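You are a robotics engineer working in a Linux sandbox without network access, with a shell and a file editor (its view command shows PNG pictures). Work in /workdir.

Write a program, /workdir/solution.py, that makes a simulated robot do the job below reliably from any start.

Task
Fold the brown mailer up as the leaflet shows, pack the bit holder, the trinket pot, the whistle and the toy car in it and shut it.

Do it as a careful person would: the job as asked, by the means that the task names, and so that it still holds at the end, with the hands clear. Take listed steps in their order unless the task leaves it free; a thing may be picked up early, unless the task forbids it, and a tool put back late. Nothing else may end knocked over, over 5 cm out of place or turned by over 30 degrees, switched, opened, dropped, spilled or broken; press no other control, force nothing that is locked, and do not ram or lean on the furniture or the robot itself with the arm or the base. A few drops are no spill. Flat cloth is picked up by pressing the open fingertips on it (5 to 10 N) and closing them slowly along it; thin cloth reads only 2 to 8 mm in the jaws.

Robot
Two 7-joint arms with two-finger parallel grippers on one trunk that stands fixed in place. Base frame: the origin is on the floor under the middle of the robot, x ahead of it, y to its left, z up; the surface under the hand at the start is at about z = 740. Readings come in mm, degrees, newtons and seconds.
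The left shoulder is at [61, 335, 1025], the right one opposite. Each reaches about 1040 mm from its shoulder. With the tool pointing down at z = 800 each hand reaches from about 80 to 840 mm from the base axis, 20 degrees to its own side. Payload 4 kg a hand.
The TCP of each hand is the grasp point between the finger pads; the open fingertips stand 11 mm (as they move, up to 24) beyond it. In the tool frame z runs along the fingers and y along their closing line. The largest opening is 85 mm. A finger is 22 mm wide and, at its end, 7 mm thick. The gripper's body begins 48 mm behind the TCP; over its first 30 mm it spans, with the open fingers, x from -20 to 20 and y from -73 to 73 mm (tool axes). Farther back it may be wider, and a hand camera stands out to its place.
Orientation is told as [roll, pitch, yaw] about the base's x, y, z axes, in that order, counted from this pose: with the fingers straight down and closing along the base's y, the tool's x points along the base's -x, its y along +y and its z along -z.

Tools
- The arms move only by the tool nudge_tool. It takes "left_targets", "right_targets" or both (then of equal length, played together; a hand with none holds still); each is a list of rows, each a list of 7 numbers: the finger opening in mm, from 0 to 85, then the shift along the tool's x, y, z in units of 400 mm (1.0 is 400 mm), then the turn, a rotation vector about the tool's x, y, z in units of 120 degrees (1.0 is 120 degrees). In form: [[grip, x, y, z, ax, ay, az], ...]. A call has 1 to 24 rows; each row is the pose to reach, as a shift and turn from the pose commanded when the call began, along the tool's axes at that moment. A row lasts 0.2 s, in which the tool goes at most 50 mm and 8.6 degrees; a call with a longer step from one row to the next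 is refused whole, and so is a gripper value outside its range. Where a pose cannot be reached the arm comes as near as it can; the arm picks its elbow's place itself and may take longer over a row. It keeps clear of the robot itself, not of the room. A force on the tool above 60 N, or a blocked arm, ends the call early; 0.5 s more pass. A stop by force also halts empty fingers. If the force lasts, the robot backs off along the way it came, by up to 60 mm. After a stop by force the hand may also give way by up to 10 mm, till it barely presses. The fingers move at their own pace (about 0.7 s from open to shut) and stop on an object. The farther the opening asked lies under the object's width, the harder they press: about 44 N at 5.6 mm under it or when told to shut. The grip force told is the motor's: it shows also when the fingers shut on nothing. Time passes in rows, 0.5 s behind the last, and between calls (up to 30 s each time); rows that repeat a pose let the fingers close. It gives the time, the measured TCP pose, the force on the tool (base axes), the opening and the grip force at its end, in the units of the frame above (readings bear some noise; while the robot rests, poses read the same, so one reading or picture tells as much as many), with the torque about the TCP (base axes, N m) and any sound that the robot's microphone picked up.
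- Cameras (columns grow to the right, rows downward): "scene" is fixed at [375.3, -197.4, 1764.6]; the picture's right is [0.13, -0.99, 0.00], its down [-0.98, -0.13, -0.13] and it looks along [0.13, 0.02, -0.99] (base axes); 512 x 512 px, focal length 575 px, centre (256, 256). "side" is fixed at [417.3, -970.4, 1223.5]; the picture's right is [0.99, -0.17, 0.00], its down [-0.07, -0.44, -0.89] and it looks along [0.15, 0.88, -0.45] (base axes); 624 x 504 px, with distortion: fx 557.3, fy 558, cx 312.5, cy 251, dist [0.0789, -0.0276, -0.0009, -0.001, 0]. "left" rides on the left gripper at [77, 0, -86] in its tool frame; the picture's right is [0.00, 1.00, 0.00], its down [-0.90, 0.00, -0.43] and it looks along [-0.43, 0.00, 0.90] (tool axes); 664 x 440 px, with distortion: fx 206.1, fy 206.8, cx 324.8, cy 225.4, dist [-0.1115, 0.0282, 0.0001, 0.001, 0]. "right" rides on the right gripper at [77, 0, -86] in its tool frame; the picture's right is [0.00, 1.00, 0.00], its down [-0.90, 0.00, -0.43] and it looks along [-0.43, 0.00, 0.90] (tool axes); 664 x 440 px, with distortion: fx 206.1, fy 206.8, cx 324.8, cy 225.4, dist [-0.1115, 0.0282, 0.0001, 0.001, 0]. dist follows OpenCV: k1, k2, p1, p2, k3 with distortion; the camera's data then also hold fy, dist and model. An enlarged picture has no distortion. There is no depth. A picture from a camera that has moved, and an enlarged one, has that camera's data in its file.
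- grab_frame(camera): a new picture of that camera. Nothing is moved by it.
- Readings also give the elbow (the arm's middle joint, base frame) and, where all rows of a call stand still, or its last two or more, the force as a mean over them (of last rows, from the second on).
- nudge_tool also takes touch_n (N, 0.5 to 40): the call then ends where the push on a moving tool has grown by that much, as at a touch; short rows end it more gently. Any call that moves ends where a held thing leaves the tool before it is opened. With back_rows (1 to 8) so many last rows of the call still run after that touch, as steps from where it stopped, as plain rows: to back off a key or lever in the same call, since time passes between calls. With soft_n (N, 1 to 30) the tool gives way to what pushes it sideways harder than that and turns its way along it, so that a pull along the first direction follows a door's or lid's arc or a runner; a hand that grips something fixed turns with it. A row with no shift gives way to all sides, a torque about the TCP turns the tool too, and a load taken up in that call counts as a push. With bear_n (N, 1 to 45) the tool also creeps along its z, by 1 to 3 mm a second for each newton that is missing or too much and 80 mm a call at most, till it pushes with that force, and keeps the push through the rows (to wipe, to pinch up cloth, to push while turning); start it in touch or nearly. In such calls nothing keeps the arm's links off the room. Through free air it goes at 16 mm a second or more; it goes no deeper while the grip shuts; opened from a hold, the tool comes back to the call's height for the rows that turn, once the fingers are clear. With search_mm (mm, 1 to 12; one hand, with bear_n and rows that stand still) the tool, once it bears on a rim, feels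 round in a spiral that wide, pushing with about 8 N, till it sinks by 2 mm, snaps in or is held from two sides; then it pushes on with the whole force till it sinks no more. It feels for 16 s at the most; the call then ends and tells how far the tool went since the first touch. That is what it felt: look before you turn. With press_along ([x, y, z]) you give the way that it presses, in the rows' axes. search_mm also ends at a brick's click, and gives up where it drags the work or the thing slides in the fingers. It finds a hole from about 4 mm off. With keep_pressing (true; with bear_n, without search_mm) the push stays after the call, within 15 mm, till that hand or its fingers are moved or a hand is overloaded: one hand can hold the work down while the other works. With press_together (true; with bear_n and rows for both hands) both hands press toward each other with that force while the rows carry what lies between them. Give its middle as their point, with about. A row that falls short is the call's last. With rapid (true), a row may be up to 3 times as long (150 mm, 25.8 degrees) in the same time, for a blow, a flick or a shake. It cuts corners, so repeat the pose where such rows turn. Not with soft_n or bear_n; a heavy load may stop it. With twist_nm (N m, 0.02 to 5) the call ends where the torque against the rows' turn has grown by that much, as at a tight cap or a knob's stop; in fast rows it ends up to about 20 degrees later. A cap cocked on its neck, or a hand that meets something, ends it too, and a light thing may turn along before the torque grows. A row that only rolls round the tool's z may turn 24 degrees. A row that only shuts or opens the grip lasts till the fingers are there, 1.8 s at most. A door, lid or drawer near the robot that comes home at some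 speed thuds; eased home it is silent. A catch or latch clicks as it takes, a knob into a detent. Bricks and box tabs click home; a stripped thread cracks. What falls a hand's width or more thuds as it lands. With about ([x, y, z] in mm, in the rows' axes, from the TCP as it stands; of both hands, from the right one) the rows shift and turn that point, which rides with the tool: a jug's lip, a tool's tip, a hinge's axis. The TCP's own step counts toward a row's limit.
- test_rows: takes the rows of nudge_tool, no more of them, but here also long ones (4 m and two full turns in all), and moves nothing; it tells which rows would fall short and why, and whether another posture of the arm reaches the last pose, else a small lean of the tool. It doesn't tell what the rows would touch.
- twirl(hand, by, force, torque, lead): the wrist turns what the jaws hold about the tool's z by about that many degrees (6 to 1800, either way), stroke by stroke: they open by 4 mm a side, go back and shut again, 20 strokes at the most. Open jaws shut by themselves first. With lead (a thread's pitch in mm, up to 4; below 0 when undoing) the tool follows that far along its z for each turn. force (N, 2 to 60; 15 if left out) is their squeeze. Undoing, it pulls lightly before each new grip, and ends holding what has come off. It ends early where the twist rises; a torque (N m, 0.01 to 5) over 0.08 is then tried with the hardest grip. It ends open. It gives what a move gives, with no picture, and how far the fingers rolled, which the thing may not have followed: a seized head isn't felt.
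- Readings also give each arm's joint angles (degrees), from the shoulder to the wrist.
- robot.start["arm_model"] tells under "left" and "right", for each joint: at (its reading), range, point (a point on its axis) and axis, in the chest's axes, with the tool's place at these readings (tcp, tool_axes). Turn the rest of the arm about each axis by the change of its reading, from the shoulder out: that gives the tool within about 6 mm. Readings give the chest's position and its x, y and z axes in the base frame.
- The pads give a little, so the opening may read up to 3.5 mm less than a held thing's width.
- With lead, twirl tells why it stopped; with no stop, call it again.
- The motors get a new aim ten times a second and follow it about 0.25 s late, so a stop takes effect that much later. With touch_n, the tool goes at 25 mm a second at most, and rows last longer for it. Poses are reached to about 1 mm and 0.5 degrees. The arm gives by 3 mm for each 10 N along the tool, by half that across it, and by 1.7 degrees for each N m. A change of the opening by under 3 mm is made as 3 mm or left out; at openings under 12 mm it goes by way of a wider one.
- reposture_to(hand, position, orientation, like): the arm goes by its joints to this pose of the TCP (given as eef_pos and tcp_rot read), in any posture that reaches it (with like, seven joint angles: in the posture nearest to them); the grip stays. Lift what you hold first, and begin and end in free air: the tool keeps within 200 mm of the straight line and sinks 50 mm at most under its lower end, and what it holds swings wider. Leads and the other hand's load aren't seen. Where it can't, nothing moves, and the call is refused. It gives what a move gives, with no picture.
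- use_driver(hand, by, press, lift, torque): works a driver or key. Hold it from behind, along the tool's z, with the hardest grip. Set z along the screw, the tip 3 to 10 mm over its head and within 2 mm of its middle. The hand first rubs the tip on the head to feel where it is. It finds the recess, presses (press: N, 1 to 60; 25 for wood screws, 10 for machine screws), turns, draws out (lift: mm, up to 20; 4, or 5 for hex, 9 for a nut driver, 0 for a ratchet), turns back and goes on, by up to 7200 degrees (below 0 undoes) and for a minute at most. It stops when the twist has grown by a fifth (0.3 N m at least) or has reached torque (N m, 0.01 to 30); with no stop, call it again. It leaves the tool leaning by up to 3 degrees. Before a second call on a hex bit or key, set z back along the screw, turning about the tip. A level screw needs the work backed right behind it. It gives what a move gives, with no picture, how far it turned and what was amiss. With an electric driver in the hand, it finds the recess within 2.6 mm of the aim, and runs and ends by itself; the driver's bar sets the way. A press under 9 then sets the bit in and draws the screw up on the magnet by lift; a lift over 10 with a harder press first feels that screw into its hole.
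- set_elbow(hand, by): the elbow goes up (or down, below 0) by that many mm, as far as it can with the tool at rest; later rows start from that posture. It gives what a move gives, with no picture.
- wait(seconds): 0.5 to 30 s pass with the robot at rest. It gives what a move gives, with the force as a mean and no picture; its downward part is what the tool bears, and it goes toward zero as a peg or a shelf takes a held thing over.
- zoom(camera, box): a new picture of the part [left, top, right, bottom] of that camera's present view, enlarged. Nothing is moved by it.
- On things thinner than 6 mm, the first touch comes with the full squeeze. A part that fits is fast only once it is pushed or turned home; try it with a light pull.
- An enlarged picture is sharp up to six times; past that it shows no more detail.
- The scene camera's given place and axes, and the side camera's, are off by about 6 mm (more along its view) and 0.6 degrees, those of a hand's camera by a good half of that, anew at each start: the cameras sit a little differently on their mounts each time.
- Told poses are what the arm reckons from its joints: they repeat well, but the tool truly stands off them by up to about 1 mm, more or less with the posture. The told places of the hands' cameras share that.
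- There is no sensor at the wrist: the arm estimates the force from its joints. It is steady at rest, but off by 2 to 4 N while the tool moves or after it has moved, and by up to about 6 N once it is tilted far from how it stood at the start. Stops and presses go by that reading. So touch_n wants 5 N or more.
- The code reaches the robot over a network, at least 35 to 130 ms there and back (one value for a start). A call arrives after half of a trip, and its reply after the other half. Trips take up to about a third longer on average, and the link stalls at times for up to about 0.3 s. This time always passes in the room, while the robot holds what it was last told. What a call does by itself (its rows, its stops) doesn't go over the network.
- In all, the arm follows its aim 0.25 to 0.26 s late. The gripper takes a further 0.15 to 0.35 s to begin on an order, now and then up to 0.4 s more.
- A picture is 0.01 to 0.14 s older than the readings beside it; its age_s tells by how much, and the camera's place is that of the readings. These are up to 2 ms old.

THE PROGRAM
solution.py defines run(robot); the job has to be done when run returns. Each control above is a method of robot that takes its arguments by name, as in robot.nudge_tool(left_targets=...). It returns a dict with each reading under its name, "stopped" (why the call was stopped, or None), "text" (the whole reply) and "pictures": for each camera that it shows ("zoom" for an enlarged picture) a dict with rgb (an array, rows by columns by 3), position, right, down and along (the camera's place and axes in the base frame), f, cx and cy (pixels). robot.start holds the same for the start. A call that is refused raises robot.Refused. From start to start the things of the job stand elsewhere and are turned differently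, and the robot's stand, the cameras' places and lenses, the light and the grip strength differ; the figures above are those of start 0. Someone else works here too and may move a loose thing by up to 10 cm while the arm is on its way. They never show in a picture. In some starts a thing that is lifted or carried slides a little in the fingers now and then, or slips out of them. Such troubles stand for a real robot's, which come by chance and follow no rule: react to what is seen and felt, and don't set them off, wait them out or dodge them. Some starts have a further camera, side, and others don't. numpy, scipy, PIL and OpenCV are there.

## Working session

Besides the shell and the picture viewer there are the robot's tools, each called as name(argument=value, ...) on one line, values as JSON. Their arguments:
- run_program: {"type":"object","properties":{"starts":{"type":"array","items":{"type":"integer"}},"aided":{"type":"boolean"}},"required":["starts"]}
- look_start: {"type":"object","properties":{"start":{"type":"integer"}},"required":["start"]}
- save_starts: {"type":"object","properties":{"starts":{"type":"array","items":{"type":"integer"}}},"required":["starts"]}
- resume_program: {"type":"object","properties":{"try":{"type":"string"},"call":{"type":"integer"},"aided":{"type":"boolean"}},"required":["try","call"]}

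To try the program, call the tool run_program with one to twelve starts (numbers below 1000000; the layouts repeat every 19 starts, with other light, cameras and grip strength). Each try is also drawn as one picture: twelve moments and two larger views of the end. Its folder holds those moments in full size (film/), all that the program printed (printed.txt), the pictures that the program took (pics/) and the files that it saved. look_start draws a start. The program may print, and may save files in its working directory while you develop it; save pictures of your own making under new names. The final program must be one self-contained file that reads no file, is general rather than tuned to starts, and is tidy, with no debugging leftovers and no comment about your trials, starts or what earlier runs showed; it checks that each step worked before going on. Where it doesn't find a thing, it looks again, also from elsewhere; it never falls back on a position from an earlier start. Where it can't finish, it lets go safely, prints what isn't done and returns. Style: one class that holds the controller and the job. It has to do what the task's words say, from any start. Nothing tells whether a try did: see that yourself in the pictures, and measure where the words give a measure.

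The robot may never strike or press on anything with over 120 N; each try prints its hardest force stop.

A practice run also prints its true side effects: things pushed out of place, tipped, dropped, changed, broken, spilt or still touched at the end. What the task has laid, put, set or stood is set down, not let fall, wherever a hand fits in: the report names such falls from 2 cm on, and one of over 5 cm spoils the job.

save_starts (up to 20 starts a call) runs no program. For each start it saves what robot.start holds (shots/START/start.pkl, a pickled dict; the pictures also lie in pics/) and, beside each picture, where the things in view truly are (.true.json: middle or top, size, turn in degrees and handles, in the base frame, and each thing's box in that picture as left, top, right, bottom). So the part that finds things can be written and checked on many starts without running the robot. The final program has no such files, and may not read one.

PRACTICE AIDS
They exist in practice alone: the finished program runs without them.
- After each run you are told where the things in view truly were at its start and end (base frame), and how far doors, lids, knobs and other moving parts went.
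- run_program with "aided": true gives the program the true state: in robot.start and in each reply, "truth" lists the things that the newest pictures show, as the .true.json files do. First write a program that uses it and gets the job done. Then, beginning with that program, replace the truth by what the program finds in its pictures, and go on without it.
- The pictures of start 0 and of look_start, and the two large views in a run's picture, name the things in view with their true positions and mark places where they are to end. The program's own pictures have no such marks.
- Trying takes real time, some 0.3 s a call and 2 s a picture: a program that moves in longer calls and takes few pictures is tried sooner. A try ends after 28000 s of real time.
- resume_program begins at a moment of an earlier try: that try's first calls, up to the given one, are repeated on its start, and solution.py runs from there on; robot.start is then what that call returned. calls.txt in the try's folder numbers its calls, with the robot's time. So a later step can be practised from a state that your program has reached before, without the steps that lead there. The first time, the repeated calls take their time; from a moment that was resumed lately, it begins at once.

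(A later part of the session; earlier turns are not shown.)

```bash
cd /workdir; cat dev/lib.py; cat dev/e10.py; cat dev/e11.py
```

```text
import re
import numpy as np
from scipy.spatial.transform import Rotation as Rot
R0=np.diag([-1.,1,-1])
def rot(axis,deg):
    a=np.array({'x':[1,0,0],'y':[0,1,0],'z':[0,0,1]}[axis] if isinstance(axis,str) else axis,float)
    return Rot.from_rotvec(a/np.linalg.norm(a)*np.radians(deg)).as_matrix()
def V(*a): return np.array(a,float)
def unit(a): a=np.array(a,float); return a/np.linalg.norm(a)
def frame(z,cam):
    z=unit(z); x=np.array(cam,float); x=unit(x-z*(x@z)); return np.column_stack([x,np.cross(z,x),z])
SH={'back wall':'B','front wall':'F','left back ear':'LBe','right back ear':'RBe','left front ear':'LFe','right front ear':'RFe','lid':'lid','tuck flap':'tuck','left lid wing':'Lw','right lid wing':'Rw','left outer wall':'Lo','left wall top':'Lt','left inner wall':'Li','right outer wall':'Ro','right wall top':'Rt','right inner wall':'Ri'}
class Lab:
    def __init__(s,robot):
        s.robot=robot; s.r=robot.start; s.T={}; s.n=0; s.show='lr'; s.off={'left':V(0,0,24),'right':V(0,0,24)}; s.lastbox=None
        s.take(robot.start)
        s.cmd={h:s.meas(h) for h in('left','right')}
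        s.grip={h:(0 if s.r[h+'_width']<2 else round(s.r[h+'_width'])) for h in('left','right')}
        for h in s.grip: s.grip[h]=min(85,s.grip[h])
    def take(s,r):
        if 'left_eef_pos' in r: s.r=r
        t=r.get('truth')
        if t is not None:
            if isinstance(t,dict): t=t.get('things',t)
            s.seen={x['name']:x for x in t}; s.T.update(s.seen)
        return r
    def meas(s,h):
        return np.array(s.r[h+'_eef_pos'],float),Rot.from_euler('xyz',s.r[h+'_tcp_rot'],degrees=True).as_matrix()@R0
    def force(s,h): return np.array(s.r[h+'_contact_force'],float)
    def box(s):
        m=s.T['brown mailer']; s.O=V(m['centre'][0],m['centre'][1],740); s.Rb=rot('z',m['yaw'])
    def P(s,x,y,z): return s.O+s.Rb@V(x,y,z)
    def D(s,x,y,z): return s.Rb@V(x,y,z)
    def tip(s,xyz,z=(0,0,-1),cam=(0,-1,0),off=(0,0,24),g=None):
        R=s.Rb@frame(z,cam); return (s.P(*xyz)-R@V(*off),R,g,V(*off))
    def rep(s,tag=''):
        m=s.seen.get('brown mailer',{})
        a=' '.join(f"{v}={s.seen['brown mailer '+k]['now']:.0f}" for k,v in SH.items() if 'brown mailer '+k in s.seen and abs(s.seen['brown mailer '+k]['now'])>0.4)
        b=f"box={m.get('centre')},{m.get('yaw')},{m.get('tilt')}"; o=f"[{s.n}] {tag} {b if b!=s.lastbox else ''} {a}"; s.lastbox=b
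        for h in('left','right'):
            if h[0] not in s.show: continue
            p,R=s.meas(h); o+=f" | {h[0]} {np.round(s.Rb.T@(p+R@s.off[h]-s.O),1).tolist()} F={np.round(s.Rb.T@s.force(h)).astype(int).tolist()} w={s.r[h+'_width']}"
        ex=[l[:110] for l in s.r['text'].split('\n') if not l.startswith(('left','right','chest','time_s'))]
        print(o,*ex)
    def call(s,name,**k):
        s.n+=1; return s.take(getattr(s.robot,name)(**k))
    def go(s,left=None,right=None,step=45,turn=8,hold=0,**kw):
        W={h:([w] if isinstance(w,tuple) else w) for h,w in(('left',left),('right',right)) if w is not None}
        for h in W:
            if len(W[h][-1])>3: s.off[h]=W[h][-1][3]
        n=max(len(w) for w in W.values()); rows={h:[] for h in W}
        cur={h:(*s.cmd[h],s.grip[h]) for h in W}
        for i in range(n):
            nx={}
            for h in W:
                w=W[h][min(i,len(W[h])-1)]; nx[h]=(w[0],w[1],cur[h][2] if len(w)<3 or w[2] is None else w[2])
            k=max(1,*[int(np.ceil(max(np.linalg.norm(nx[h][0]-cur[h][0])/step,np.degrees(Rot.from_matrix(cur[h][1].T@nx[h][1]).magnitude())/turn)-1e-6)) for h in W])
            for h in W:
                rv=Rot.from_matrix(cur[h][1].T@nx[h][1]).as_rotvec()
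                for j in range(1,k+1):
                    f=j/k; rows[h].append((cur[h][0]*(1-f)+nx[h][0]*f,cur[h][1]@Rot.from_rotvec(rv*f).as_matrix(),nx[h][2]))
            cur=nx
        for h in W: rows[h]+=[rows[h][-1]]*hold
        N=len(next(iter(rows.values()))); per=int(np.ceil(N/np.ceil(N/21))); a=0
        while a<N:
            arg={}
            for h in W:
                p,R=s.cmd[h]; seg=rows[h][a:a+per]
                k=int(np.ceil(max(np.linalg.norm(seg[0][0]-p)/49,np.degrees(Rot.from_matrix(R.T@seg[0][1]).magnitude())/8.5)))
                if k>1 and not kw.get('rapid'):
                    rv=Rot.from_matrix(R.T@seg[0][1]).as_rotvec(); pre=[(p+(seg[0][0]-p)*j/3,R@Rot.from_rotvec(rv*j/3).as_matrix(),seg[0][2]) for j in(1,2)]
                else: pre=[]
                arg[h]=(pre,seg)
            m=max(len(v[0]) for v in arg.values())
            arg={h+'_targets':[[float(g),*(s.cmd[h][1].T@(q-s.cmd[h][0])/400).tolist(),*(Rot.from_matrix(s.cmd[h][1].T@Q).as_rotvec(degrees=True)/120).tolist()] for q,Q,g in (pre or [seg[0]]*m)+seg] for h,(pre,seg) in arg.items()}
            r=s.call('nudge_tool',**arg,**kw); short=[l for l in r['text'].split('\n') if 'out of reach' in l or 'short by' in l]
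            for h in W:
                q,Q,g=rows[h][a:a+per][-1]; s.cmd[h]=(q,Q); s.grip[h]=g
                if r['stopped'] or short or 'bear_n' in kw or 'soft_n' in kw: s.cmd[h]=s.meas(h)
            if short: print('SHORT',s.n,short); raise SystemExit
            if r['stopped'] and 'left the tool' in r['stopped'] and not getattr(s,'carry',0):
                a+=max(0,int(re.search(r'stopped in row (\d+)',r['text']).group(1))-1-m); continue
            if r['stopped']:
                if 'touch_n' not in kw: print('STOP',s.n,r['stopped'][:150],joints(s),el(s)); raise SystemExit
                break
            a+=per
        return r
    def rel(s,h,d,g=None): return (s.cmd[h][0]+s.D(*d),s.cmd[h][1],g)
    def shot(s,cam='side',at=None,size=220):
        if at is None: return s.call('grab_frame',camera=cam)
        c=s.cams[cam]; d=s.P(*at)-c['position']; z=d@c['along']
        u=c['cx']+c['f']*(d@c['right'])/z; v=c['cy']+c['f']*(d@c['down'])/z; w=size*c['f']/z/2
        H,Wd=c['rgb'].shape[:2]
        return s.call('zoom',camera=cam,box=[int(max(0,u-w)),int(max(0,v-w)),int(min(Wd,u+w)),int(min(H,v+w))])
def tipz(g): return float(np.sqrt(57.15**2-(g/2-5.9)**2)-32.85)
def sd(a): return np.sin(np.radians(a))
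def cd(a): return np.cos(np.radians(a))
def finger(s,xyz,n,tilt,g,cam):
    """pose with the inner tip edge of one finger at xyz; its pad faces along n (level), leaning back by tilt"""
    n=unit(n); z=n*sd(tilt)+V(0,0,-1)*cd(tilt); R=frame(z,cam); sg=-np.sign(R[:,1]@(n*cd(tilt)+V(0,0,1)*sd(tilt)))
    return s.tip(xyz,z=z,cam=cam,off=(0,sg*g/2,tipz(g)),g=g)

def st(s,h='right'):
    p,R=s.meas(h); q=s.Rb.T@(p+R@s.off[h]-s.O); F=s.Rb.T@s.force(h)
    return f"({q[0]:.1f},{q[1]:.1f},{q[2]:.1f}|{F[0]:.0f},{F[1]:.0f},{F[2]:.0f})"

def lean(s,xyz,toward,tilt,g,cam):
    """fingertips' middle at xyz; the hand leans toward `toward` by tilt"""
    z=-unit(toward)*sd(tilt)+V(0,0,-1)*cd(tilt)
    return s.tip(xyz,z=z,cam=cam,off=(0,0,tipz(g)),g=g)
def press(s,h,n,**k):
    R=s.cmd[h][1]
    return s.go(**{h:s.rel(h,(0,0,0))},hold=k.pop('hold',5),bear_n=n,press_along=(R.T@V(0,0,-1)).tolist(),**k)
def up(s,h,dz): return s.go(**{h:s.rel(h,(0,0,dz))})
def ang(s,k):
    for n,v in SH.items():
        if v==k: return s.T['brown mailer '+n]['now']
def drag(s,h,at,to,g=70,n=12):
    s.box(); s.go(**{h:s.tip((at[0],at[1],80),off=(0,0,tipz(g)),g=g)}); s.go(**{h:s.tip((at[0],at[1],6),off=(0,0,tipz(g)),g=g)})
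    press(s,h,n); s.rep('drag pressed')
    p,R=s.cmd[h]; Rn=rot('z',to[2]); d=Rn@s.Rb.T
    s.go(**{h:(V(to[0],to[1],740)+d@(p-s.O),d@R)},step=10,turn=4,bear_n=n); s.rep('dragged')
    up(s,h,80); s.box()

OUT={'left':V(-1,0,0),'right':V(1,0,0)}; Z=V(0,0,1); SG={'left':-1,'right':1}; OTHER={'left':'right','right':'left'}
def sync(s,*hs):
    for h in hs: s.cmd[h]=s.meas(h)
def joints(s): return ' '.join(str([int(a) for a in s.r[h+'_joint angles']]) for h in('left','right'))
def posture(s,h,p,R,j7,j3=-30):
    e=Rot.from_matrix(R@R0).as_euler('xyz',degrees=True)
    s.call('reposture_to',hand=h,position=list(map(float,p)),orientation=e.tolist(),like=[5,25,j3,85,13,75,j7]); sync(s,h)
def pusher(s,h,xyz,n,tilt=0,g=0,side=0,cam=None):
    n=unit(n); z=n*sd(tilt)-Z*cd(tilt); z=rot('y',SG[h]*side)@z
    if cam is None: cam=V(0,1,0) if n[0] else -OUT[h]
    m=frame(z,cam).T@n
    return s.tip(xyz,z=z,cam=cam,off=(0,-np.sign(m[1])*g/2,tipz(g)) if g else (0,np.sign(m[1])*7,tipz(0)),g=g)
def standby(s,h,y,cam='in',x=180,z=130,g=0):
    return s.tip((SG[h]*x,y,z),cam={'in':-OUT[h],'fwd':V(0,1,0),'back':V(0,-1,0)}[cam],g=g)
def fast(s,**k): return s.go(step=100,turn=18,rapid=True,**k)
def holder(s,h,x,y,z,t=30,g=30): return lean(s,(x,y,z+11*sd(t)),OUT[h],t,g,-OUT[h])
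def hold(s,h,x,y,t=30,g=30,n=25,hi=75,**other):
    s.go(**{h:holder(s,h,x,y,hi,t,g)},**other); sync(s,h); s.go(**{h:holder(s,h,x,y,5,t,g)}); press(s,h,n,keep_pressing=True)
def letgo(s,h,dz=80):
    up(s,h,dz); sync(s,h)
def lift(s,h,H,u,L,pre=9,top=42,log='',cam=None,under=True):
    H=V(*H,0); u=V(*u,0); T=lambda d,z:pusher(s,h,H+u*d+Z*z,-u,-2,cam=cam)
    s.go(**{h:[T(L+6,70),T(L+6,8)]}); sync(s,h); s.go(**{h:[T(L+6,-2.5),T(L-pre,-2),T(L-pre,-1),T(L-pre,0)]},step=5); log+=' edge'+st(s,h)
    s.go(**{h:[T((L-pre)*cd(a),(L-pre+2)*sd(a)) for a in np.linspace(0,top,7)[1:]]}); s.rep(log+' lifted'+st(s,h))
    s.go(**{h:[T((L+8)*cd(top),(L+8)*sd(top)),T(L+8,L*sd(top))]+[T(L+6,2)]*under})
def arc(s,h,H,u,L,a,ov,tilt=0,side=0,cam=None):
    H=V(*H,0); u=V(*u,0)
    if a<90-tilt: d,z=L*cd(a)+1.4*sd(a)-ov*sd(tilt),1.4+L*sd(a)-1.4*cd(a)-ov*cd(tilt)
    else: d,z=(L-ov)*cd(a)+1.4*sd(a),1.4+(L-ov)*sd(a)-1.4*cd(a)
    return pusher(s,h,H+u*d+Z*max(z,2),-u,tilt,0,side,cam)
def sweep(s,h,H,u,L,a0,a1,ov=13,tilt=0,out=20):
    o=lambda a:np.interp(a,[50,120],[0,out])
    s.go(**{h:[arc(s,h,H,u,L,a,ov,*((tilt+o(a),0) if u[0] else (tilt,o(a)))) for a in np.linspace(a0,a1,int(abs(a1-a0)/9)+2)]})
def park(s):
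    posture(s,'right',V(430,-330,1000),rot('z',-90)@R0,70); posture(s,'left',V(430,200,1000),rot('z',90)@R0,60); print(joints(s),s.r['time_s'])
def flap(s,h,H,u,L,**k):
    lift(s,h,H,u,L,**k); sweep(s,h,H,u,L,12,130); s.rep('over'+st(s,h))
    s.call('wait',seconds=6); sweep(s,h,H,u,L,130,60); up(s,h,60); s.rep('set')
def ear(s,h,fb,r=42,top=130,t=45):
    sg=SG[h]; H=V(sg*95,fb*67.5,36)
    def E(a,dz=0,gap=0):
        psi=np.interp(a,[60,130],[0,25]); d=V(sg*cd(a),-fb*sd(a),0); n=V(sg*sd(a),fb*cd(a),0); w=V(sg*cd(psi),-fb*sd(psi),0)
        return s.tip(H+r*d+n*(1.4+gap+7*abs(cd(a+psi)))+Z*dz,z=-w*sd(t)-Z*cd(t),cam=-w,off=(11,0,24),g=0)
    s.go(**{h:[E(0,70,14),E(0,0,14)]}); sync(s,h)
    s.go(**{h:[E(a) for a in np.linspace(0,top,14)]}); s.rep('ear'+st(s,h)); s.call('wait',seconds=6)
    s.go(**{h:[E(a) for a in np.linspace(top,60,7)]+[E(60,0,15),E(60,60,30)]}); s.rep('set')

def slant(s,h,xyz,t,fwd=0,g=0,cam=None):
    """closed tip's middle at xyz, hand leaning outward by t and toward +y by fwd"""
    z=rot('x',-fwd)@(-OUT[h]*sd(t)-Z*cd(t))
    return s.tip(xyz,z=z,cam=-OUT[h]+Z*0.3 if cam is None else cam,off=(0,0,tipz(g)),g=g)
def hold2(s,h,x,y,t,fwd=0,n=30,hi=70,z=0,**other):
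    zz=z+5+11*sd(t)+7*abs(sd(fwd))
    s.go(**{h:slant(s,h,(x,y,hi),t,fwd)},**other); sync(s,h); s.go(**{h:slant(s,h,(x,y,zz),t,fwd)}); press(s,h,n,keep_pressing=True)
def park(s):
    posture(s,'right',V(430,-330,1000),rot('z',-90)@R0,70)
    s.call('reposture_to',hand='left',position=[430,200,1000],orientation=[0,0,90],like=[47,14,34,100,-9,67,80]); sync(s,'left'); print(joints(s),s.r['time_s'])
def hinge(p,axis,a):
    T=np.eye(4); T[:3,:3]=rot(axis,a); T[:3,3]=p; return T
def Tlid(B,L): return hinge((0,61.4,1.4),'x',B)@hinge((0,58,0),'x',L)
def Twing(sg,B,L,W): return Tlid(B,L)@hinge((sg*86,0,0),'y',-sg*W)
def onpanel(s,T,p,back,cam,g):
    return s.tip(T[:3,:3]@V(*p)+T[:3,3],z=-T[:3,:3]@V(*back),cam=T[:3,:3]@V(*cam),off=(0,0,24),g=g)
def el(s): return ' el'+str([int(a) for a in s.r['left_elbow']])
FRONT=V(0,-1,0); BACK=V(0,1,0)
def Tlid(B,L): return hinge((0,61.4,2.8),'x',B)@hinge((0,58,0),'x',L)
def Twing(sg,B,L,W): return Tlid(B,L)@hinge((sg*86,0,0),'y',-sg*W)
def backwall(s):
    fast(s,left=standby(s,'left',165),right=standby(s,'right',200,'fwd'))
    hold(s,'left',-20,175,30,40,n=30); W=('right',(86,205),(1,0),49); lift(s,*W); sweep(s,*W,12,66,out=0); sweep(s,*W,66,25,out=0)
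    s.go(right=s.rel('right',(15,0,70))); letgo(s,'left'); s.box()
    G=lambda B,L,W,g,r=28:onpanel(s,Twing(1,B,L,W),(r,84,-1.4),(cd(15),sd(15),0),(0,1,0),g)
    s.go(left=slant(s,'left',(-50,-42,90),10,-10),right=G(0,0,50,40,90))
    hold2(s,'left',-50,-42,10,-10,n=35); s.rep('held'+st(s,'left')+el(s)); print(joints(s))
    s.go(right=[G(0,0,42,40,65),G(0,0,42,40,48),G(0,0,50,34)]); s.go(right=G(0,0,50,0),hold=3); s.carry=1
    s.go(right=[G(*a,0) for a in ((10,0,48),(20,0,42),(30,0,35),(45,0,25),(60,0,15),(75,-2,8),(90,-7,0),(110,-18,-5),(125,-28,-10))],step=20,turn=6)
    for a in ((135,-36,-12),(143,-42,-12),(150,-48,-12)): s.go(right=G(*a,0),step=20,turn=5); s.rep(f'{a}'+st(s)+st(s,'left'))
    print(joints(s)); s.call('wait',seconds=6); s.go(right=[G(125,-35,-12,0),G(100,-25,-12,0),G(80,-15,-5,0)]); s.go(right=G(80,-15,-5,40),hold=2); s.carry=0; s.go(right=G(80,-15,-5,40,100)); s.rep('set')
def shift(s,h,x,y,at=(0,0),out=0):
    s.box(); s.go(**{h:slant(s,h,(*at,90),out)}); sync(s,h); s.go(**{h:slant(s,h,(*at,6+11*sd(out)),out)}); press(s,h,10)
    p,R=s.cmd[h]; d=V(x,y,740)-s.O; s.go(**{h:(p+d*(1+5/np.linalg.norm(d)),R)},step=8,bear_n=10,press_along=(R.T@-Z).tolist()); letgo(s,h); s.rep('shifted'); s.box()
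def frontwall(s,pre=20):
    T=lambda y,z:pusher(s,'right',(35,y,z),(0,1,0),-2); L=58; E=-119.4
    hold2(s,'left',-15,15,30,n=44,hi=90,right=T(E-6,90)); s.go(right=T(E-6,8)); sync(s,'right'); print(joints(s),el(s),st(s,'left'))
    s.go(right=[T(E-6,-2.5),T(E+2,-2),T(E+pre,-1),T(E+pre,-0.5)],step=5); s.rep('edge'+st(s)+st(s,'left'))
    s.go(right=[T(-61.4-L*cd(a)+pre,(L-4)*sd(a)) for a in np.linspace(0,42,7)[1:]]); s.rep('top'+st(s)+st(s,'left'))
    s.go(right=[T(-115,36),T(E-8,36),T(E-6,2)]); s.box(); W=('right',(45,-61.4),(0,-1),58)
    sweep(s,*W,12,134,out=25); s.rep('over'+st(s)); s.call('wait',seconds=6); sweep(s,*W,134,60,out=25); s.go(right=s.rel('right',(40,-10,70))); s.rep('set')
def ear(s,h,fb,r=44,top=132):
    sg=SG[h]; H=V(sg*95,fb*68,36); out,fw=(30,-10) if fb>0 else (15,0)
    def E(a,dz=0,gap=0):
        d=V(sg*cd(a),-fb*sd(a),0); n=V(sg*sd(a),fb*cd(a),0); R=s.Rb.T@slant(s,h,H,out,0,cam=FRONT-OUT[h]*0.5)[1]; sup=11*abs(n@R[:,0])+7*abs(n@R[:,1])
        return slant(s,h,H+r*d+n*(1.4+gap+sup)+Z*dz,out,fw*np.clip(a/90,0,1),cam=FRONT-OUT[h]*0.5)
    a=E(0,0,12); s.go(**{h:[(a[0]+s.D(sg*50,0,90),*a[1:]),(a[0]+s.D(sg*30,0,20),*a[1:]),a]}); sync(s,h)
    s.go(**{h:[E(a) for a in np.linspace(0,top,14)]}); s.rep('ear'+st(s,h)+el(s)); print(joints(s)); s.call('wait',seconds=5)
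    s.go(**{h:[E(a) for a in np.linspace(top,60,7)]+[E(60,0,15),E(60,70,50)]}); s.rep('set')
def chain(al,th,d):
    u=lambda a:V(cd(a),sd(a)); p=al+th
    return V(98.3,2.8)+57.9*u(al)+6.9*u(al+th/2)+d*u(p)+2.8*u(p-90)
def roller(s,h,al,th,g=0,ov=14,fw=0,dx=0,dz=0):
< truncated lines 225-239 >
...f} {s.r[h+"_width"]}'+st(s,h))
    p=s.cmd[h]; s.go(**{h:(*p,0)},hold=2); s.rep(f'shut {s.r[h+"_width"]}'+st(s,h)); s.go(**{h:(*p,40)},hold=2); up(s,h,90); s.rep('side done'); s.shot('scene',(0,30,60),350)
def raiser(s,h,al,th,ov=20,dx=0,dz=0,fw=0):
    if al+th<90: x,z=chain(al,th,55.4); z=max(z-ov,4.5)
    else: x,z=chain(al,th,55.4-ov)
    return slant(s,h,(SG[h]*(x+9+dx),-4,z+dz),25,-fw,cam=BACK)
def side(s,h):
    o=OTHER[h]; sg=SG[h]; R=lambda *a,**k:roller(s,h,*a,**k); U=lambda *a,**k:raiser(s,h,*a,**k)
    hold2(s,o,-sg*40,0,20,n=30,hi=90,**{h:R(0,0,dx=8,dz=100)}); print(joints(s),el(s))
    lift(s,h,(sg*156.2,0),(sg,0),62.5,top=48,under=False)
    s.go(**{h:[U(0,15,dx=6,dz=40),U(0,15,dx=6)]})
    for a in((0,25),(0,38),(0,50),(10,50),(20,50),(40,50),(60,52),(80,55),(90,65)): s.go(**{h:U(*a)},step=10); s.rep(f'{a}'+st(s,h))
    s.go(**{h:U(70,25,dx=20)}); s.go(**{h:R(70,25,g=60,fw=10,dx=25)},hold=2); s.rep('open')
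    for a in((70,30),(90,50),(90,70),(90,90),(90,105),(90,120),(90,135)): s.go(**{h:R(*a,g=60,fw=10)},step=10); s.rep(f'{a}'+st(s,h))
    s.shot('scene',(0,30,60),350); print(joints(s),el(s))
    for th in(135,145,155,165,173,180):
        g=max(0,102-chain(90,th,41.4)[0]); s.go(**{h:R(90,th,g=g,fw=10)},step=10,hold=2); s.rep(f'pinch {th} {g:.0f} {s.r[h+"_width"]}'+st(s,h))
    p=s.cmd[h]; s.go(**{h:(*p,0)},hold=2); s.rep(f'shut {s.r[h+"_width"]}'+st(s,h)); s.go(**{h:(*p,40)},hold=2); up(s,h,90); s.rep('side done'); s.shot('scene',(0,30,60),350)
def rep(s,tag=''):
    m=s.seen.get('brown mailer',{}); old=getattr(s,'old',{}); now={v:round(s.seen['brown mailer '+k]['now']) for k,v in SH.items() if 'brown mailer '+k in s.seen}
    a=' '.join(f'{k}={v}' for k,v in now.items() if v!=old.get(k,0)); s.old={**old,**now}
    b=f"box={m.get('centre')},{m.get('yaw')},{m.get('tilt')}"; o=f"[{s.n}] {tag} {b if b!=s.lastbox else ''} {a}"; s.lastbox=b
    print(o,*[l[:110] for l in s.r['text'].split('\n') if not l.startswith(('left','right','chest','time_s'))])
Lab.rep=rep
def earpress(s,h,**other):
    def E(th,dz):
        y=61.4+53*cd(th)-33*sd(th); z=2.8+53*sd(th)+35*cd(th); g=min(85,2*y-7)
        return s.tip((SG[h]*104,0,z+dz),cam=-OUT[h],off=(0,0,tipz(g)),g=g)
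    s.go(**{h:E(73,50)},**other); sync(s,h); s.go(**{h:E(73,5)})
    for th,dz in((73,-2),(79,-3),(85,-3),(91,-3)): s.go(**{h:E(th,dz)},hold=1); s.rep(f'earpress {th}'+st(s,h))
    press(s,h,20,keep_pressing=True); s.rep('pressed'+st(s,h))
def raise_side(s,h):
    o=OTHER[h]; sg=SG[h]; R=lambda *a,**k:roller(s,h,*a,**k); U=lambda *a,**k:raiser(s,h,*a,**k)
    hold2(s,o,-sg*40,0,20,n=30,hi=90,**{h:R(0,0,dx=8,dz=100)}); print(joints(s),el(s))
    lift(s,h,(sg*156.2,0),(sg,0),62.5,top=48,under=False)
    s.go(**{h:[U(0,15,dx=6,dz=40),U(0,15,dx=6)]})
    s.go(**{h:[U(*a) for a in((0,25),(0,38),(0,50),(10,50),(20,50),(40,50),(60,52),(80,55),(90,65),(92,80),(92,95))]},step=10); s.rep('raised'+st(s,h))
    s.go(**{h:[U(90,65,dz=5),U(70,45,dz=25),U(70,45,dz=45)]}); s.go(**{h:R(60,50,g=60,fw=10,dx=15,dz=25)},hold=2); s.rep('open')
def roll(s,h):
    R=lambda *a,**k:roller(s,h,*a,**k)
    for a in((60,60),(75,70),(90,80),(90,105),(90,120),(90,135)): s.go(**{h:R(*a,g=60,fw=10)},step=10); s.rep(f'{a}'+st(s,h))
    print(joints(s),el(s)); s.shot(OTHER[h])
    for th in(135,145,155,165,173,180):
        g=max(0,102-chain(90,th,41.4)[0]); s.go(**{h:R(90,th,g=g,fw=10)},step=10,hold=2); s.rep(f'pinch {th} {g:.0f} {s.r[h+"_width"]}'+st(s,h))
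    p=s.cmd[h]; s.go(**{h:(*p,0)},hold=2); s.rep(f'shut {s.r[h+"_width"]}'+st(s,h)); s.go(**{h:(*p,40)},hold=2); up(s,h,90); s.rep('side done'); s.shot(OTHER[h])
def raise_side(s,h):
    o=OTHER[h]; sg=SG[h]; R=lambda *a,**k:roller(s,h,*a,**k); U=lambda *a,**k:raiser(s,h,*a,**k)
    hold2(s,o,-sg*40,0,20,n=30,hi=90,**{h:R(0,0,dx=8,dz=100)}); print(joints(s),el(s))
    lift(s,h,(sg*156.2,0),(sg,0),62.5,top=48,under=False)
    s.go(**{h:[U(0,15,dx=6,dz=40),U(0,15,dx=6)]})
    s.go(**{h:[U(*a) for a in((0,25),(0,38),(0,50),(10,50),(20,50),(40,50),(60,52),(80,55),(95,58),(105,58))]},step=10); s.rep('raised'+st(s,h)); s.call('wait',seconds=3)
    s.go(**{h:[U(80,55,dz=3),U(50,45,dx=5),U(30,45,dx=20,dz=20)]}); s.rep('open')
def straddle(s,h,x,z,g=60,fw=10):
    """inner finger's inner tip edge at x,z"""
    return s.tip((SG[h]*(x+g/2),-4,z),z=V(0,sd(fw),-cd(fw)),cam=BACK,off=(0,0,tipz(g)),g=g)
def roll(s,h):
    R=lambda *a,**k:roller(s,h,*a,**k); S=lambda *a,**k:straddle(s,h,*a,**k)
    s.go(**{h:S(185,85)},hold=1)
    s.go(**{h:[S(150,88),S(120,95),S(95,98),S(72,96),S(62,83),S(54,69)]},step=12); s.rep('over'+st(s,h))
    for a in((90,105),(90,120),(90,135)): s.go(**{h:R(*a,g=60,fw=10)},step=10); s.rep(f'{a}'+st(s,h))
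    print(joints(s),el(s)); s.shot(h)
    for th in(135,145,155,165,173,180):
        g=max(0,102-chain(90,th,41.4)[0]); s.go(**{h:R(90,th,g=g,fw=10)},step=10,hold=2); s.rep(f'pinch {th} {g:.0f} {s.r[h+"_width"]}'+st(s,h))
    p=s.cmd[h]; s.go(**{h:(*p,0)},hold=2); s.rep(f'shut {s.r[h+"_width"]}'+st(s,h)); s.shot(h); s.go(**{h:(*p,40)},hold=2); up(s,h,90); s.rep('side done'); s.shot(h)
def roll(s,h,fw=36):
    def S(x,z,g): return s.tip((SG[h]*x,18,z),z=V(0,sd(fw),-cd(fw)),cam=BACK,off=(0,0,tipz(g)),g=g)
    w=lambda:f' {s.r[h+"_width"]} {s.r[h+"_gripper_force"]}'+st(s,h)
    s.go(**{h:S(212,92,54)},hold=1); sync(s,h)
    s.go(**{h:[S(x+27,z+6,54) for x,z in((150,88),(120,95),(95,98),(72,96),(62,83),(54,69),(52,57),(55,46),(60,36))]},step=12); s.rep('over'+w()); print(joints(s),el(s))
    s.go(**{h:[S(90,38,54),S(90,36,30)]},hold=2); s.rep('pinch'+w())
    s.go(**{h:[S(94,33,30),S(94,33,18)]},hold=2); s.rep('pinch'+w())
    for z in(27,22,18,14,10,6): s.go(**{h:S(94,z,18)},hold=1); s.rep('down'+w())
    s.go(**{h:(*s.cmd[h],12)},hold=2); s.rep('shut'+w()); s.shot(h)
    s.go(**{h:(*s.cmd[h],30)},hold=2); up(s,h,90); s.rep('side done')
def ridge(s,h):
    S=lambda x,z:straddle(s,h,x,z,g=0)
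    s.go(**{h:S(190,82)},hold=1); sync(s,h)
    s.go(**{h:[S(150,82),S(120,80),S(106,79)]},step=12); s.rep('up'+st(s,h))
    for x,z in((99,76),(94,72),(91,67),(89,62),(87,56),(86,50)): s.go(**{h:S(x,z)},hold=1); s.rep('ridge'+st(s,h))
    s.call('wait',seconds=4); s.go(**{h:[S(92,66),S(100,85),S(130,110)]},step=15); s.rep('off')
def roll(s,h,fw=10):
    def S(x,z,g): return s.tip((SG[h]*x,-4,z),z=V(0,sd(fw),-cd(fw)),cam=BACK,off=(0,0,tipz(g)),g=g)
    w=lambda:f' {s.r[h+"_width"]} {s.r[h+"_gripper_force"]}'+st(s,h)
    s.go(**{h:[S(190,110,54),S(190,90,54)]},hold=1)
    s.go(**{h:[S(x+27,z,54) for x,z in((120,92),(95,95),(72,90),(60,80),(54,69),(52,57),(55,46),(60,36))]},step=12); s.rep('over'+w())
    s.go(**{h:[S(90,32,54),S(90,30,30)]},hold=2); s.rep('pinch'+w())
    s.go(**{h:[S(94,25,30),S(94,25,18)]},hold=2); s.rep('pinch'+w())
    s.go(**{h:S(95,20,18)},hold=1); s.rep('down'+w())
    s.go(**{h:S(95,20,12)},hold=2); s.rep('shut'+w())
    s.go(**{h:S(95,15,12)},hold=2); s.rep('down'+w())
    s.go(**{h:(*s.cmd[h],50)},hold=2); s.rep('open'); s.shot(h); up(s,h,90); s.rep('side done')
def ridge(s,h):
    S=lambda x,z:straddle(s,h,x,z,g=0)
    s.go(**{h:S(190,82)},hold=1); sync(s,h)
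    s.go(**{h:[S(150,82),S(120,80),S(108,78),S(105,72)]},step=12); s.rep('up'+st(s,h))
    for x,z in((104,66),(99,63),(94,59),(90,54),(87,49),(85,44)): s.go(**{h:S(x,z)},hold=1); s.rep('ridge'+st(s,h))
    s.call('wait',seconds=4); s.go(**{h:[S(92,66),S(100,85),S(130,110)]},step=15); s.rep('off')
def ridge(s,h):
    S=lambda x,z,t:slant(s,h,(SG[h]*x,-4,z),t,-10,cam=BACK)
    s.go(**{h:S(190,75,45)},hold=1); sync(s,h)
    s.go(**{h:[S(165,55,45),S(144,52,45),S(131,60,45),S(115,66,45),S(96,67,45)]},step=12); s.rep('up'+st(s,h)); print(joints(s),el(s))
    for a in((94,66,30),(93,64,15),(93,61,0),(93,57,0),(93,53,0),(93,49,0)): s.go(**{h:S(*a)},hold=1); s.rep('ridge'+st(s,h))
    s.call('wait',seconds=4); s.go(**{h:[S(94,64,0),S(100,72,0),S(130,90,0),S(160,120,0)]},step=15); s.rep('off')
def ridge(s,h):
    S=lambda x,z,t:slant(s,h,(SG[h]*x,-4,z),t,-10,cam=BACK)
    s.go(**{h:S(190,75,35)},hold=1); sync(s,h)
    s.go(**{h:[S(165,55,35),S(146,52,35),S(133,59,35),S(117,65,30),S(102,66,20),S(99,64,10)]},step=12); s.rep('up'+st(s,h)); print(joints(s),el(s))
    for a in((97,60,0),(95,56,0),(93,52,0),(93,48,0)): s.go(**{h:S(*a)},hold=1); s.rep('ridge'+st(s,h))
    s.call('wait',seconds=4); s.go(**{h:[S(95,62,0),S(102,70,0),S(130,75,0),S(165,80,0)]},step=15); s.rep('off')
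def roll(s,h,fw=10):
    def S(x,z,g): return s.tip((SG[h]*(x+g/2),-4,z),z=V(0,sd(fw),-cd(fw)),cam=BACK,off=(0,0,tipz(g)),g=g)
    w=lambda:f' {s.r[h+"_width"]} {s.r[h+"_gripper_force"]}'+st(s,h)
    s.go(**{h:[S(165,80,50),S(150,77,50)]},hold=1)
    s.go(**{h:[S(x,z,50) for x,z in((124,77),(92,78),(68,72),(56,62),(53,50))]},step=12); s.rep('over'+w())
    for A in((200,210),(220,230),(240,250),(258,265)):
        s.go(**{h:[S(91.4+38*cd(a),60.5+38*sd(a),10-38*cd(a)) for a in A]},step=4,hold=1); s.rep('pinch'+w())
    s.go(**{h:S(90,21,9)},hold=2); s.rep('shut'+w())
    s.go(**{h:S(90,15,9)},hold=2); s.rep('down'+w())
    s.go(**{h:(*s.cmd[h],50)},hold=2); s.rep('open'); s.shot(h); up(s,h,90); s.rep('side done')
def ridge(s,h):
    S=lambda x,z,t:slant(s,h,(SG[h]*x,-4,z),t,-5)
    s.go(**{h:S(195,80,40)},hold=1); sync(s,h)
    s.go(**{h:[S(175,55,40),S(152,47,40),S(137,57,40),S(117,65,40),S(99,68,40),S(98,66,25)]},step=12); s.rep('up'+st(s,h)); print(joints(s),el(s))
    for a in((97,62,12),(96,57,8),(94,52,8),(93,48,8)): s.go(**{h:S(*a)},hold=1); s.rep('ridge'+st(s,h))
    s.call('wait',seconds=4); s.go(**{h:[S(95,62,8),S(102,70,8),S(130,75,8),S(170,80,8)]},step=15); s.rep('off')
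def roll(s,h,fw=10):
    def S(x,z,g): return s.tip((SG[h]*(x+g/2),-4,z),z=V(0,sd(fw),-cd(fw)),cam=BACK,off=(0,0,tipz(g)),g=g)
    w=lambda:f' {s.r[h+"_width"]} {s.r[h+"_gripper_force"]}'+st(s,h)
    s.go(**{h:[S(165,80,76),S(150,77,76)]},hold=1)
    s.go(**{h:[S(x,z,76) for x,z in((124,77),(92,76),(70,70),(57,60),(54,49))]},step=12); s.rep('over'+w())
    s.go(**{h:[S(54.5,48,g) for g in(70,64,58,52,48)]},step=4,hold=1); s.rep('narrow'+w())
    for A in((205,212),(220,230),(240,250),(258,265)):
        s.go(**{h:[S(91.4+38*cd(a),60.5+38*sd(a),10-38*cd(a)) for a in A]},step=4,hold=1); s.rep('pinch'+w())
    s.go(**{h:S(90,21,9)},hold=2); s.rep('shut'+w())
    s.go(**{h:S(90,15,9)},hold=2); s.rep('down'+w()); s.shot('side',(-90,0,60),260)
    s.go(**{h:(*s.cmd[h],50)},hold=2); s.rep('open'); up(s,h,90); s.rep('side done')
def earpress(s,h,**other):
    def E(th,dz):
        y=61.4+53*cd(th)-33*sd(th); z=2.8+53*sd(th)+35*cd(th); g=min(85,2*y-7)
        return s.tip((SG[h]*104,0,z+dz),cam=-OUT[h],off=(0,0,tipz(g)),g=g)
    s.go(**{h:E(73,60)},**other); sync(s,h); s.go(**{h:E(73,5)})
    for th,dz in((73,-2),(79,-3),(85,-3),(91,-4)): s.go(**{h:E(th,dz)},hold=1); s.rep(f'earpress {th}'+st(s,h))
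def ridge(s,h):
    S=lambda x,z,t:slant(s,h,(SG[h]*x,-4,z),t,-5)
    s.go(**{h:[S(195,130,20),S(195,80,40)]},hold=1); sync(s,h)
    s.go(**{h:[S(175,55,40),S(152,47,40),S(137,57,40),S(117,65,40),S(99,68,40),S(98,66,25),S(97,62,12),S(96,57,8),S(94,52,8),S(93,48,8)]},step=12,turn=5); s.rep('ridge'+st(s,h)); print(joints(s),el(s))
    s.call('wait',seconds=2); s.go(**{h:[S(95,62,8),S(102,70,8),S(130,75,8),S(170,80,8)]},step=15); s.rep('off')
def roll(s,h,fw=10):
    def S(x,z,g): return s.tip((SG[h]*(x+g/2),-4,z),z=V(0,sd(fw),-cd(fw)),cam=BACK,off=(0,0,tipz(g)),g=g)
    w=lambda:f' {s.r[h+"_width"]} {s.r[h+"_gripper_force"]}'+st(s,h)
    s.go(**{h:[S(165,80,76),S(150,77,76)]},hold=1)
    s.go(**{h:[S(x,z,76) for x,z in((124,77),(92,76),(70,70),(57,60),(54,49))]},step=12); s.rep('over'+w()); print(joints(s),el(s))
    s.go(**{h:[S(54.5,48,g) for g in(70,64,58,52,48)]+[S(x,z,102-x) for x,z in((57,42),(60,34),(65,23),(70,12))]},step=4,hold=1); s.rep('low'+w())
    s.go(**{h:[S(x,10.5,100-x) for x in(73,76,79,82,85,88,91)]},step=1,hold=2); s.rep('pinch'+w())
    s.go(**{h:(*s.cmd[h],40)},hold=2); up(s,h,75); s.rep('rolled')
def lock(s,h,keep=False):
    S=lambda z:slant(s,h,(SG[h]*94,-4,z),8,-5)
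    s.go(**{h:S(85)},hold=1); sync(s,h); s.go(**{h:S(64)}); press(s,h,25,keep_pressing=keep); s.rep('lock'+st(s,h))
    if not keep: letgo(s,h)
def repose(s,h,pose,j7):
    p,R=pose[:2]; e=Rot.from_matrix(R@R0).as_euler('xyz',degrees=True); t=s.r['time_s']
    like=[58,44,42,92,-35,50,j7] if h=='left' else [-5,38,-20,100,10,50,j7]
    s.call('reposture_to',hand=h,position=list(map(float,p)),orientation=e.tolist(),like=like); sync(s,h); s.off[h]=pose[3]; print('repose',joints(s),el(s),round(s.r['time_s']-t,1))
def raise_side(s,h):
    o=OTHER[h]; sg=SG[h]; U=lambda x,z:slant(s,h,(sg*x,-4,z),25,0,cam=BACK)
    hold2(s,o,-sg*40,0,20,n=30,hi=110,**{h:roller(s,h,0,0,dx=8,dz=100)}); print(joints(s),el(s))
    T=lambda x,z:pusher(s,h,(sg*x,0,z),(-sg,0,0),-2)
    s.go(**{h:[T(225,70),T(225,8)]}); sync(s,h); s.go(**{h:[T(225,-2.5),T(209.5,-2),T(209.5,-1),T(209.5,0)]},step=5); log='edge'+st(s,h)
    s.go(**{h:[T(156.2+r*cd(a),(r+2)*sd(a)) for a,r in((8,53.5),(16,53.5),(24,53.5),(32,53.5),(40,53.5),(48,53),(56,53),(64,53),(72,53))]}); s.rep(log+' lifted'+st(s,h))
    s.go(**{h:[T(190,52),T(215,48),U(235,35),U(230,10)]}); s.rep('free')
    s.go(**{h:[U(*a) for a in((216,12),(208,22),(198,34),(186,48))]},step=10); s.rep('under'+st(s,h))
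    s.go(**{h:[U(*a) for a in((160,68),(133,82),(104,86),(80,84),(56,76))]},step=12); s.rep('raised'+st(s,h)); s.call('wait',seconds=3)
    s.go(**{h:[U(*a) for a in((90,92),(130,92),(175,85),(195,110))]}); s.rep('open')
def run(robot):
    s=Lab(robot); s.box(); s.cams=robot.start['pictures']; s.show=''
    park(s); backwall(s); letgo(s,'left'); s.go(right=s.rel('right',(40,-60,60))); s.go(right=standby(s,'right',-40,z=150,x=230))
    shift(s,'left',520,-170,(-30,-15)); frontwall(s); s.box()
    s.go(right=slant(s,'right',(190,-70,130),15,cam=V(-.5,-1,0)))
    ear(s,'right',-1); ear(s,'right',1); letgo(s,'left',110); s.box()
    s.go(left=slant(s,'left',(-190,-70,130),15,cam=V(.5,-1,0)),right=slant(s,'right',(100,0,130),25))
    hold2(s,'right',30,0,25,n=25,hi=90); ear(s,'left',-1); ear(s,'left',1); letgo(s,'right',110); s.rep('ears done'); s.shot('scene',(0,30,60),450)
def run(robot):
    s=Lab(robot); s.shot('scene'); s.box(); s.cams=s.call('grab_frame',camera='side')['pictures']; s.show=''
    repose(s,'left',slant(s,'left',(-200,0,150),0,cam=BACK),0)
    raise_side(s,'left'); letgo(s,'right',130); s.go(left=s.rel('left',(0,0,70)),right=slant(s,'right',(200,0,150),0)); s.shot('scene'); s.box()
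    repose(s,'left',slant(s,'left',(-40,0,150),20),70)
    raise_side(s,'right'); letgo(s,'left',130); s.go(right=s.rel('right',(0,0,70))); repose(s,'left',slant(s,'left',(-195,0,130),30),70); s.shot('scene'); s.box()
    earpress(s,'right'); ridge(s,'left'); roll(s,'left'); letgo(s,'right',70); s.go(right=slant(s,'right',(195,0,150),10)); s.shot('right'); s.box()
    lock(s,'left',True); s.box(); ridge(s,'right'); roll(s,'right'); lock(s,'right'); letgo(s,'left'); s.rep('free'); s.shot('side',(0,0,60),360)
```

```bash
cd /workdir; ls pics runs | head -100; ls start0/pics shots/11 shots/11/pics; cat dev/mont.py dev/top.py dev/fk.py dev/fake.py; sed -n 222,241p dev/lib.py
```

```text
pics:
all.png
m.png
m1.png
m2.png

runs:
002_start5
003_start6
004_start6
005_start6
006_start6
007_start6
008_start5
009_start6
010_start6
011_start6
012_start6
013_start6
014_start6
015_start6
016_start6
017_start6
018_start11
019_start18
020_start18
021_start6
022_start25
022_start44
022_start6
023_start6
024_start25
024_start6
025_start6
026_start6
027_start6
028_start6
029_start11
030_start11
031_start11
032_start11
033_start11
034_start11
035_start11
036_start11
037_start11
038_start11
039_start11
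040_start11
041_start11
042_start11
043_start11
044_start11
045_start11
046_start11
047_start11
048_start11
049_start11
050_start11
051_start11
052_start11
053_start11
054_start11
shots/11:
pics
start.pkl

shots/11/pics:
000_left.json
000_left.png
000_left.true.json
000_right.json
000_right.png
000_right.true.json
000_scene.json
000_scene.png
000_scene.true.json
000_side.json
000_side.png
000_side.true.json

start0/pics:
000_left.json
000_left.png
000_right.json
000_right.png
000_scene.json
000_scene.png
000_side.json
000_side.png
import sys,glob
from PIL import Image,ImageDraw
d=sorted(glob.glob('/workdir/runs/*'))[-1] if sys.argv[1]=='last' else sorted(glob.glob('/workdir/runs/'+sys.argv[1]+'*'))[-1]
pat=sys.argv[2] if len(sys.argv)>2 else ''
sz=int(sys.argv[3]) if len(sys.argv)>3 else 400
fs=[f for f in sorted(glob.glob(d+'/pics/*.png')) if not f.split('/')[-1].startswith('000') and pat in f.split('/')[-1]]
if len(sys.argv)>4: fs=eval('fs['+sys.argv[4]+']')
nc=min(len(fs),max(1,1600//sz)); nr=(len(fs)+nc-1)//nc
ims=[Image.open(f) for f in fs]; h=max(int(i.height*sz/max(i.size)) for i in ims)
W=Image.new('RGB',(sz*nc,h*nr))
for i,(f,im) in enumerate(zip(fs,ims)):
    k=sz/max(im.size); im=im.resize((int(im.width*k),int(im.height*k)),Image.LANCZOS); ImageDraw.Draw(im).text((2,2),f.split('/')[-1][:-4],fill='yellow'); W.paste(im,((i%nc)*sz,(i//nc)*h))
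W.save('/workdir/pics/m.png'); print(d,len(fs))
import json,sys,glob,numpy as np,cv2
from PIL import Image
def topview(path,z=740,x0=150,x1=1000,y0=-750,y1=450,res=3):
    c=json.load(open(path[:-4]+'.json')); im=np.array(Image.open(path).convert('RGB'))
    X,Y=np.meshgrid(np.arange(x1,x0,-res),np.arange(y1,y0,-res),indexing='ij')
    d=np.stack([X,Y,np.full_like(X,z)],-1)-np.array(c['position'])
    w=d@c['along']; u=c['cx']+c['f']*(d@c['right'])/w; v=c['cy']+c['f']*(d@c['down'])/w
    return cv2.remap(im,u.astype('f4'),v.astype('f4'),cv2.INTER_LINEAR)
if __name__=='__main__':
    T=[]
    for k in range(19):
        t=topview(f'shots/{k}/pics/000_scene.png').copy()
        for x in range(200,1000,100): cv2.line(t,(0,(1000-x)//3),(6,(1000-x)//3),(255,0,0))
        cv2.line(t,(150,270),(150,283),(255,0,0)); cv2.putText(t,str(k),(10,20),0,0.7,(255,255,0),2); T.append(t)
    T.append(T[0]*0)
    Image.fromarray(np.vstack([np.hstack(T[i*4:i*4+4]) for i in range(5)])).save('pics/all.png')
import pickle,numpy as np
from scipy.spatial.transform import Rotation as Rot
M=pickle.load(open('/workdir/shots/11/start.pkl','rb'))['arm_model']
def fk(h,q):
    m=M[h]; R=np.eye(3); t=np.zeros(3); pts=[]; ax=[]
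    for p,a,q0,qi in zip(m['point'],m['axis'],m['at'],q):
        p=np.array(p); a=np.array(a); pts.append(R@p+t+[0,0,1025]); ax.append(R@a)
        Ri=Rot.from_rotvec(a*np.radians(qi-q0)).as_matrix(); t=R@(p-Ri@p)+t; R=R@Ri
    return np.array(pts),np.array(ax),R@np.array(m['tcp'])+t+[0,0,1025],R@np.array(m['tool_axes']).T
if __name__=='__main__':
    for h,q in(('left',[-7,54,-25,86,-38,41,110]),('left',[-9,43,-22,98,-45,43,116]),('right',[-59,72,-50,128,-4,10,128]),('left',[4,62,-40,84,16,28,53]),('left',[45,52,35,66,-32,68,-10])):
        p,a,t,R=fk(h,q); print(h,'elbow',p[3].round(),'wrist',p[5].round(),'tcp',t.round(),R[:,2].round(2))
def ik(h,p,R,q0,iters=60):
    q=np.array(q0,float)
    for _ in range(iters):
        P,A,t,Q=fk(h,q); e=np.r_[(p-t)/1000,Rot.from_matrix(R@Q.T).as_rotvec()]
        if np.abs(e).max()<1e-5: break
        J=np.vstack([np.cross(A,(t-P)/1000).T,A.T]); d=J.T@np.linalg.solve(J@J.T+1e-6*np.eye(6),e)
        q+=np.degrees(d*min(1,0.1/np.abs(d).max()))
    return q
def swivel(h,q,deg):
    P,A,p,R=fk(h,q); q=np.array(q,float)
    for _ in range(int(abs(deg))):
        P,A,t,Q=fk(h,q); J=np.vstack([np.cross(A,(t-P)/1000).T,A.T]); n=np.linalg.svd(J)[2][-1]
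        v=np.cross(A[:3],P[3]-P[:3]).T@n[:3]; u=P[5]-P[1]; u/=np.linalg.norm(u); r=np.cross(u,P[3]-P[1])
        q=ik(h,p,R,q+n*np.sign(deg)*(r@r)/(v@r))
    return q
"""kinematic stand-in: min-norm IK only, to check reach and elbow places offline"""
import sys,json,pickle,numpy as np
sys.path.insert(0,'/workdir/dev')
from fk import *
R0=np.diag([-1.,1,-1])
class Fake:
    class Refused(Exception): pass
    def __init__(s,k,truth=None):
        s.start=pickle.load(open(f'/workdir/shots/{k}/start.pkl','rb')); s.t=0; s.n=0; s.log=[]
        T={}
        for c in('scene','side','left','right'): T.update({x['name']:x for x in json.load(open(f'/workdir/shots/{k}/pics/000_{c}.true.json'))['things']})
        s.truth=list(T.values()); s.start['truth']=s.truth
        s.q={h:np.array(s.start[h+'_joint angles'],float) for h in('left','right')}; s.g={h:85 for h in s.q}
    def reply(s,text=''):
        r={'stopped':None,'text':text,'time_s':round(s.t,1),'pictures':{},'truth':s.truth}; s.n+=1
        for h,q in s.q.items():
            P,A,t,R=fk(h,q); r.update({h+'_eef_pos':t.tolist(),h+'_tcp_rot':Rot.from_matrix(R@R0).as_euler('xyz',degrees=True).tolist(),h+'_contact_force':[0,0,0],h+'_width':s.g[h],h+'_joint angles':q.tolist(),h+'_elbow':P[3].round().tolist()})
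        return r
    def check(s,h,p):
        P,A,t,R=fk(h,s.q[h]); rg=np.array(M[h]['range']); q=s.q[h]; s.log.append((s.n,h,q.copy(),P))
        if np.linalg.norm(t-p)>2 or (q<rg[:,0]+3).any() or (q>rg[:,1]-3).any(): return f'{h} out of reach {q.round()}'
        return ''
    def nudge_tool(s,left_targets=None,right_targets=None,**k):
        text=''
        for h,rows in(('left',left_targets),('right',right_targets)):
            if rows is None: continue
            _,_,p,R=fk(h,s.q[h])
            for r in rows:
                t=p+R@np.array(r[1:4])*400; s.q[h]=ik(h,t,R@Rot.from_rotvec(np.radians(np.array(r[4:])*120)).as_matrix(),s.q[h]); s.g[h]=r[0]; text=text or s.check(h,t)
            n=len(rows)
        s.t+=0.2*n+0.6
        return s.reply(text)
    def reposture_to(s,hand,position,orientation,like):
        p=np.array(position); R=Rot.from_euler('xyz',orientation,degrees=True).as_matrix()@R0; q=ik(hand,p,R,like,200)
        for _ in range(30): q=ik(hand,p,R,q+0.3*(np.array(like)-q))
        s.q[hand]=q; s.t+=4; return s.reply(s.check(hand,p))
    def wait(s,seconds): s.t+=seconds; return s.reply()
    def zoom(s,**k): return s.reply()
    def grab_frame(s,**k): return s.reply()
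if __name__=='__main__':
    g={}; exec(open('/workdir/solution.py').read(),g); f=Fake(int(sys.argv[1]))
    try: g['run'](f)
    finally:
        L=[(P[3][1],n,P[3].round()) for n,h,q,P in f.log if h=='left' and P[3][0]>200]
        if L: print('left elbow max',max(L,key=lambda x:x[0])[1:])
        print('time',f.t,'calls',f.n)
    u=lambda a:V(cd(a),sd(a)); p=al+th
    return V(98.3,2.8)+57.9*u(al)+6.9*u(al+th/2)+d*u(p)+2.8*u(p-90)
def roller(s,h,al,th,g=0,ov=14,fw=0,dx=0,dz=0):
    p=al+th
    if p<90: x,z=chain(al,th,55.4); z=max(z-ov,2)
    else: x,z=chain(al,th,55.4-ov)
    x+=g/2+np.interp(p,[170,190],[7,0])
    return s.tip((SG[h]*(x+dx),-4,z+dz),z=V(0,sd(fw),-cd(fw)),cam=BACK,off=(0,0,tipz(g)),g=g)
def side(s,h):
    o=OTHER[h]; sg=SG[h]; R=lambda *a,**k:roller(s,h,*a,**k)
    hold2(s,o,-sg*40,0,20,n=30,hi=90,**{h:R(0,0,dx=8,dz=100)}); print(joints(s),el(s))
    lift(s,h,(sg*156.2,0),(sg,0),62.5)
    for a in((0,15),(0,50),(20,50),(40,50),(60,52),(80,55),(90,65)): s.go(**{h:R(*a)},step=10); s.rep(f'{a}'+st(s,h))
    s.go(**{h:R(90,30,fw=10,dx=50)}); s.go(**{h:R(90,30,g=60,fw=10,dx=20)},hold=4); s.rep('open')
    for a in((90,50),(90,70),(90,90),(90,105),(90,120),(90,135)): s.go(**{h:R(*a,g=60,fw=10)},step=10); s.rep(f'{a}'+st(s,h))
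    s.shot('scene',(0,30,60),350); print(joints(s),el(s))
    for th in(135,145,155,165,173,180):
        g=max(0,102-chain(90,th,41.4)[0]); s.go(**{h:R(90,th,g=g,fw=10)},step=10,hold=2); s.rep(f'pinch {th} {g:.0f} {s.r[h+"_width"]}'+st(s,h))
    p=s.cmd[h]; s.go(**{h:(*p,0)},hold=2); s.rep(f'shut {s.r[h+"_width"]}'+st(s,h)); s.go(**{h:(*p,40)},hold=2); up(s,h,90); s.rep('side done'); s.shot('scene',(0,30,60),350)
def raiser(s,h,al,th,ov=20,dx=0,dz=0,fw=0):
```

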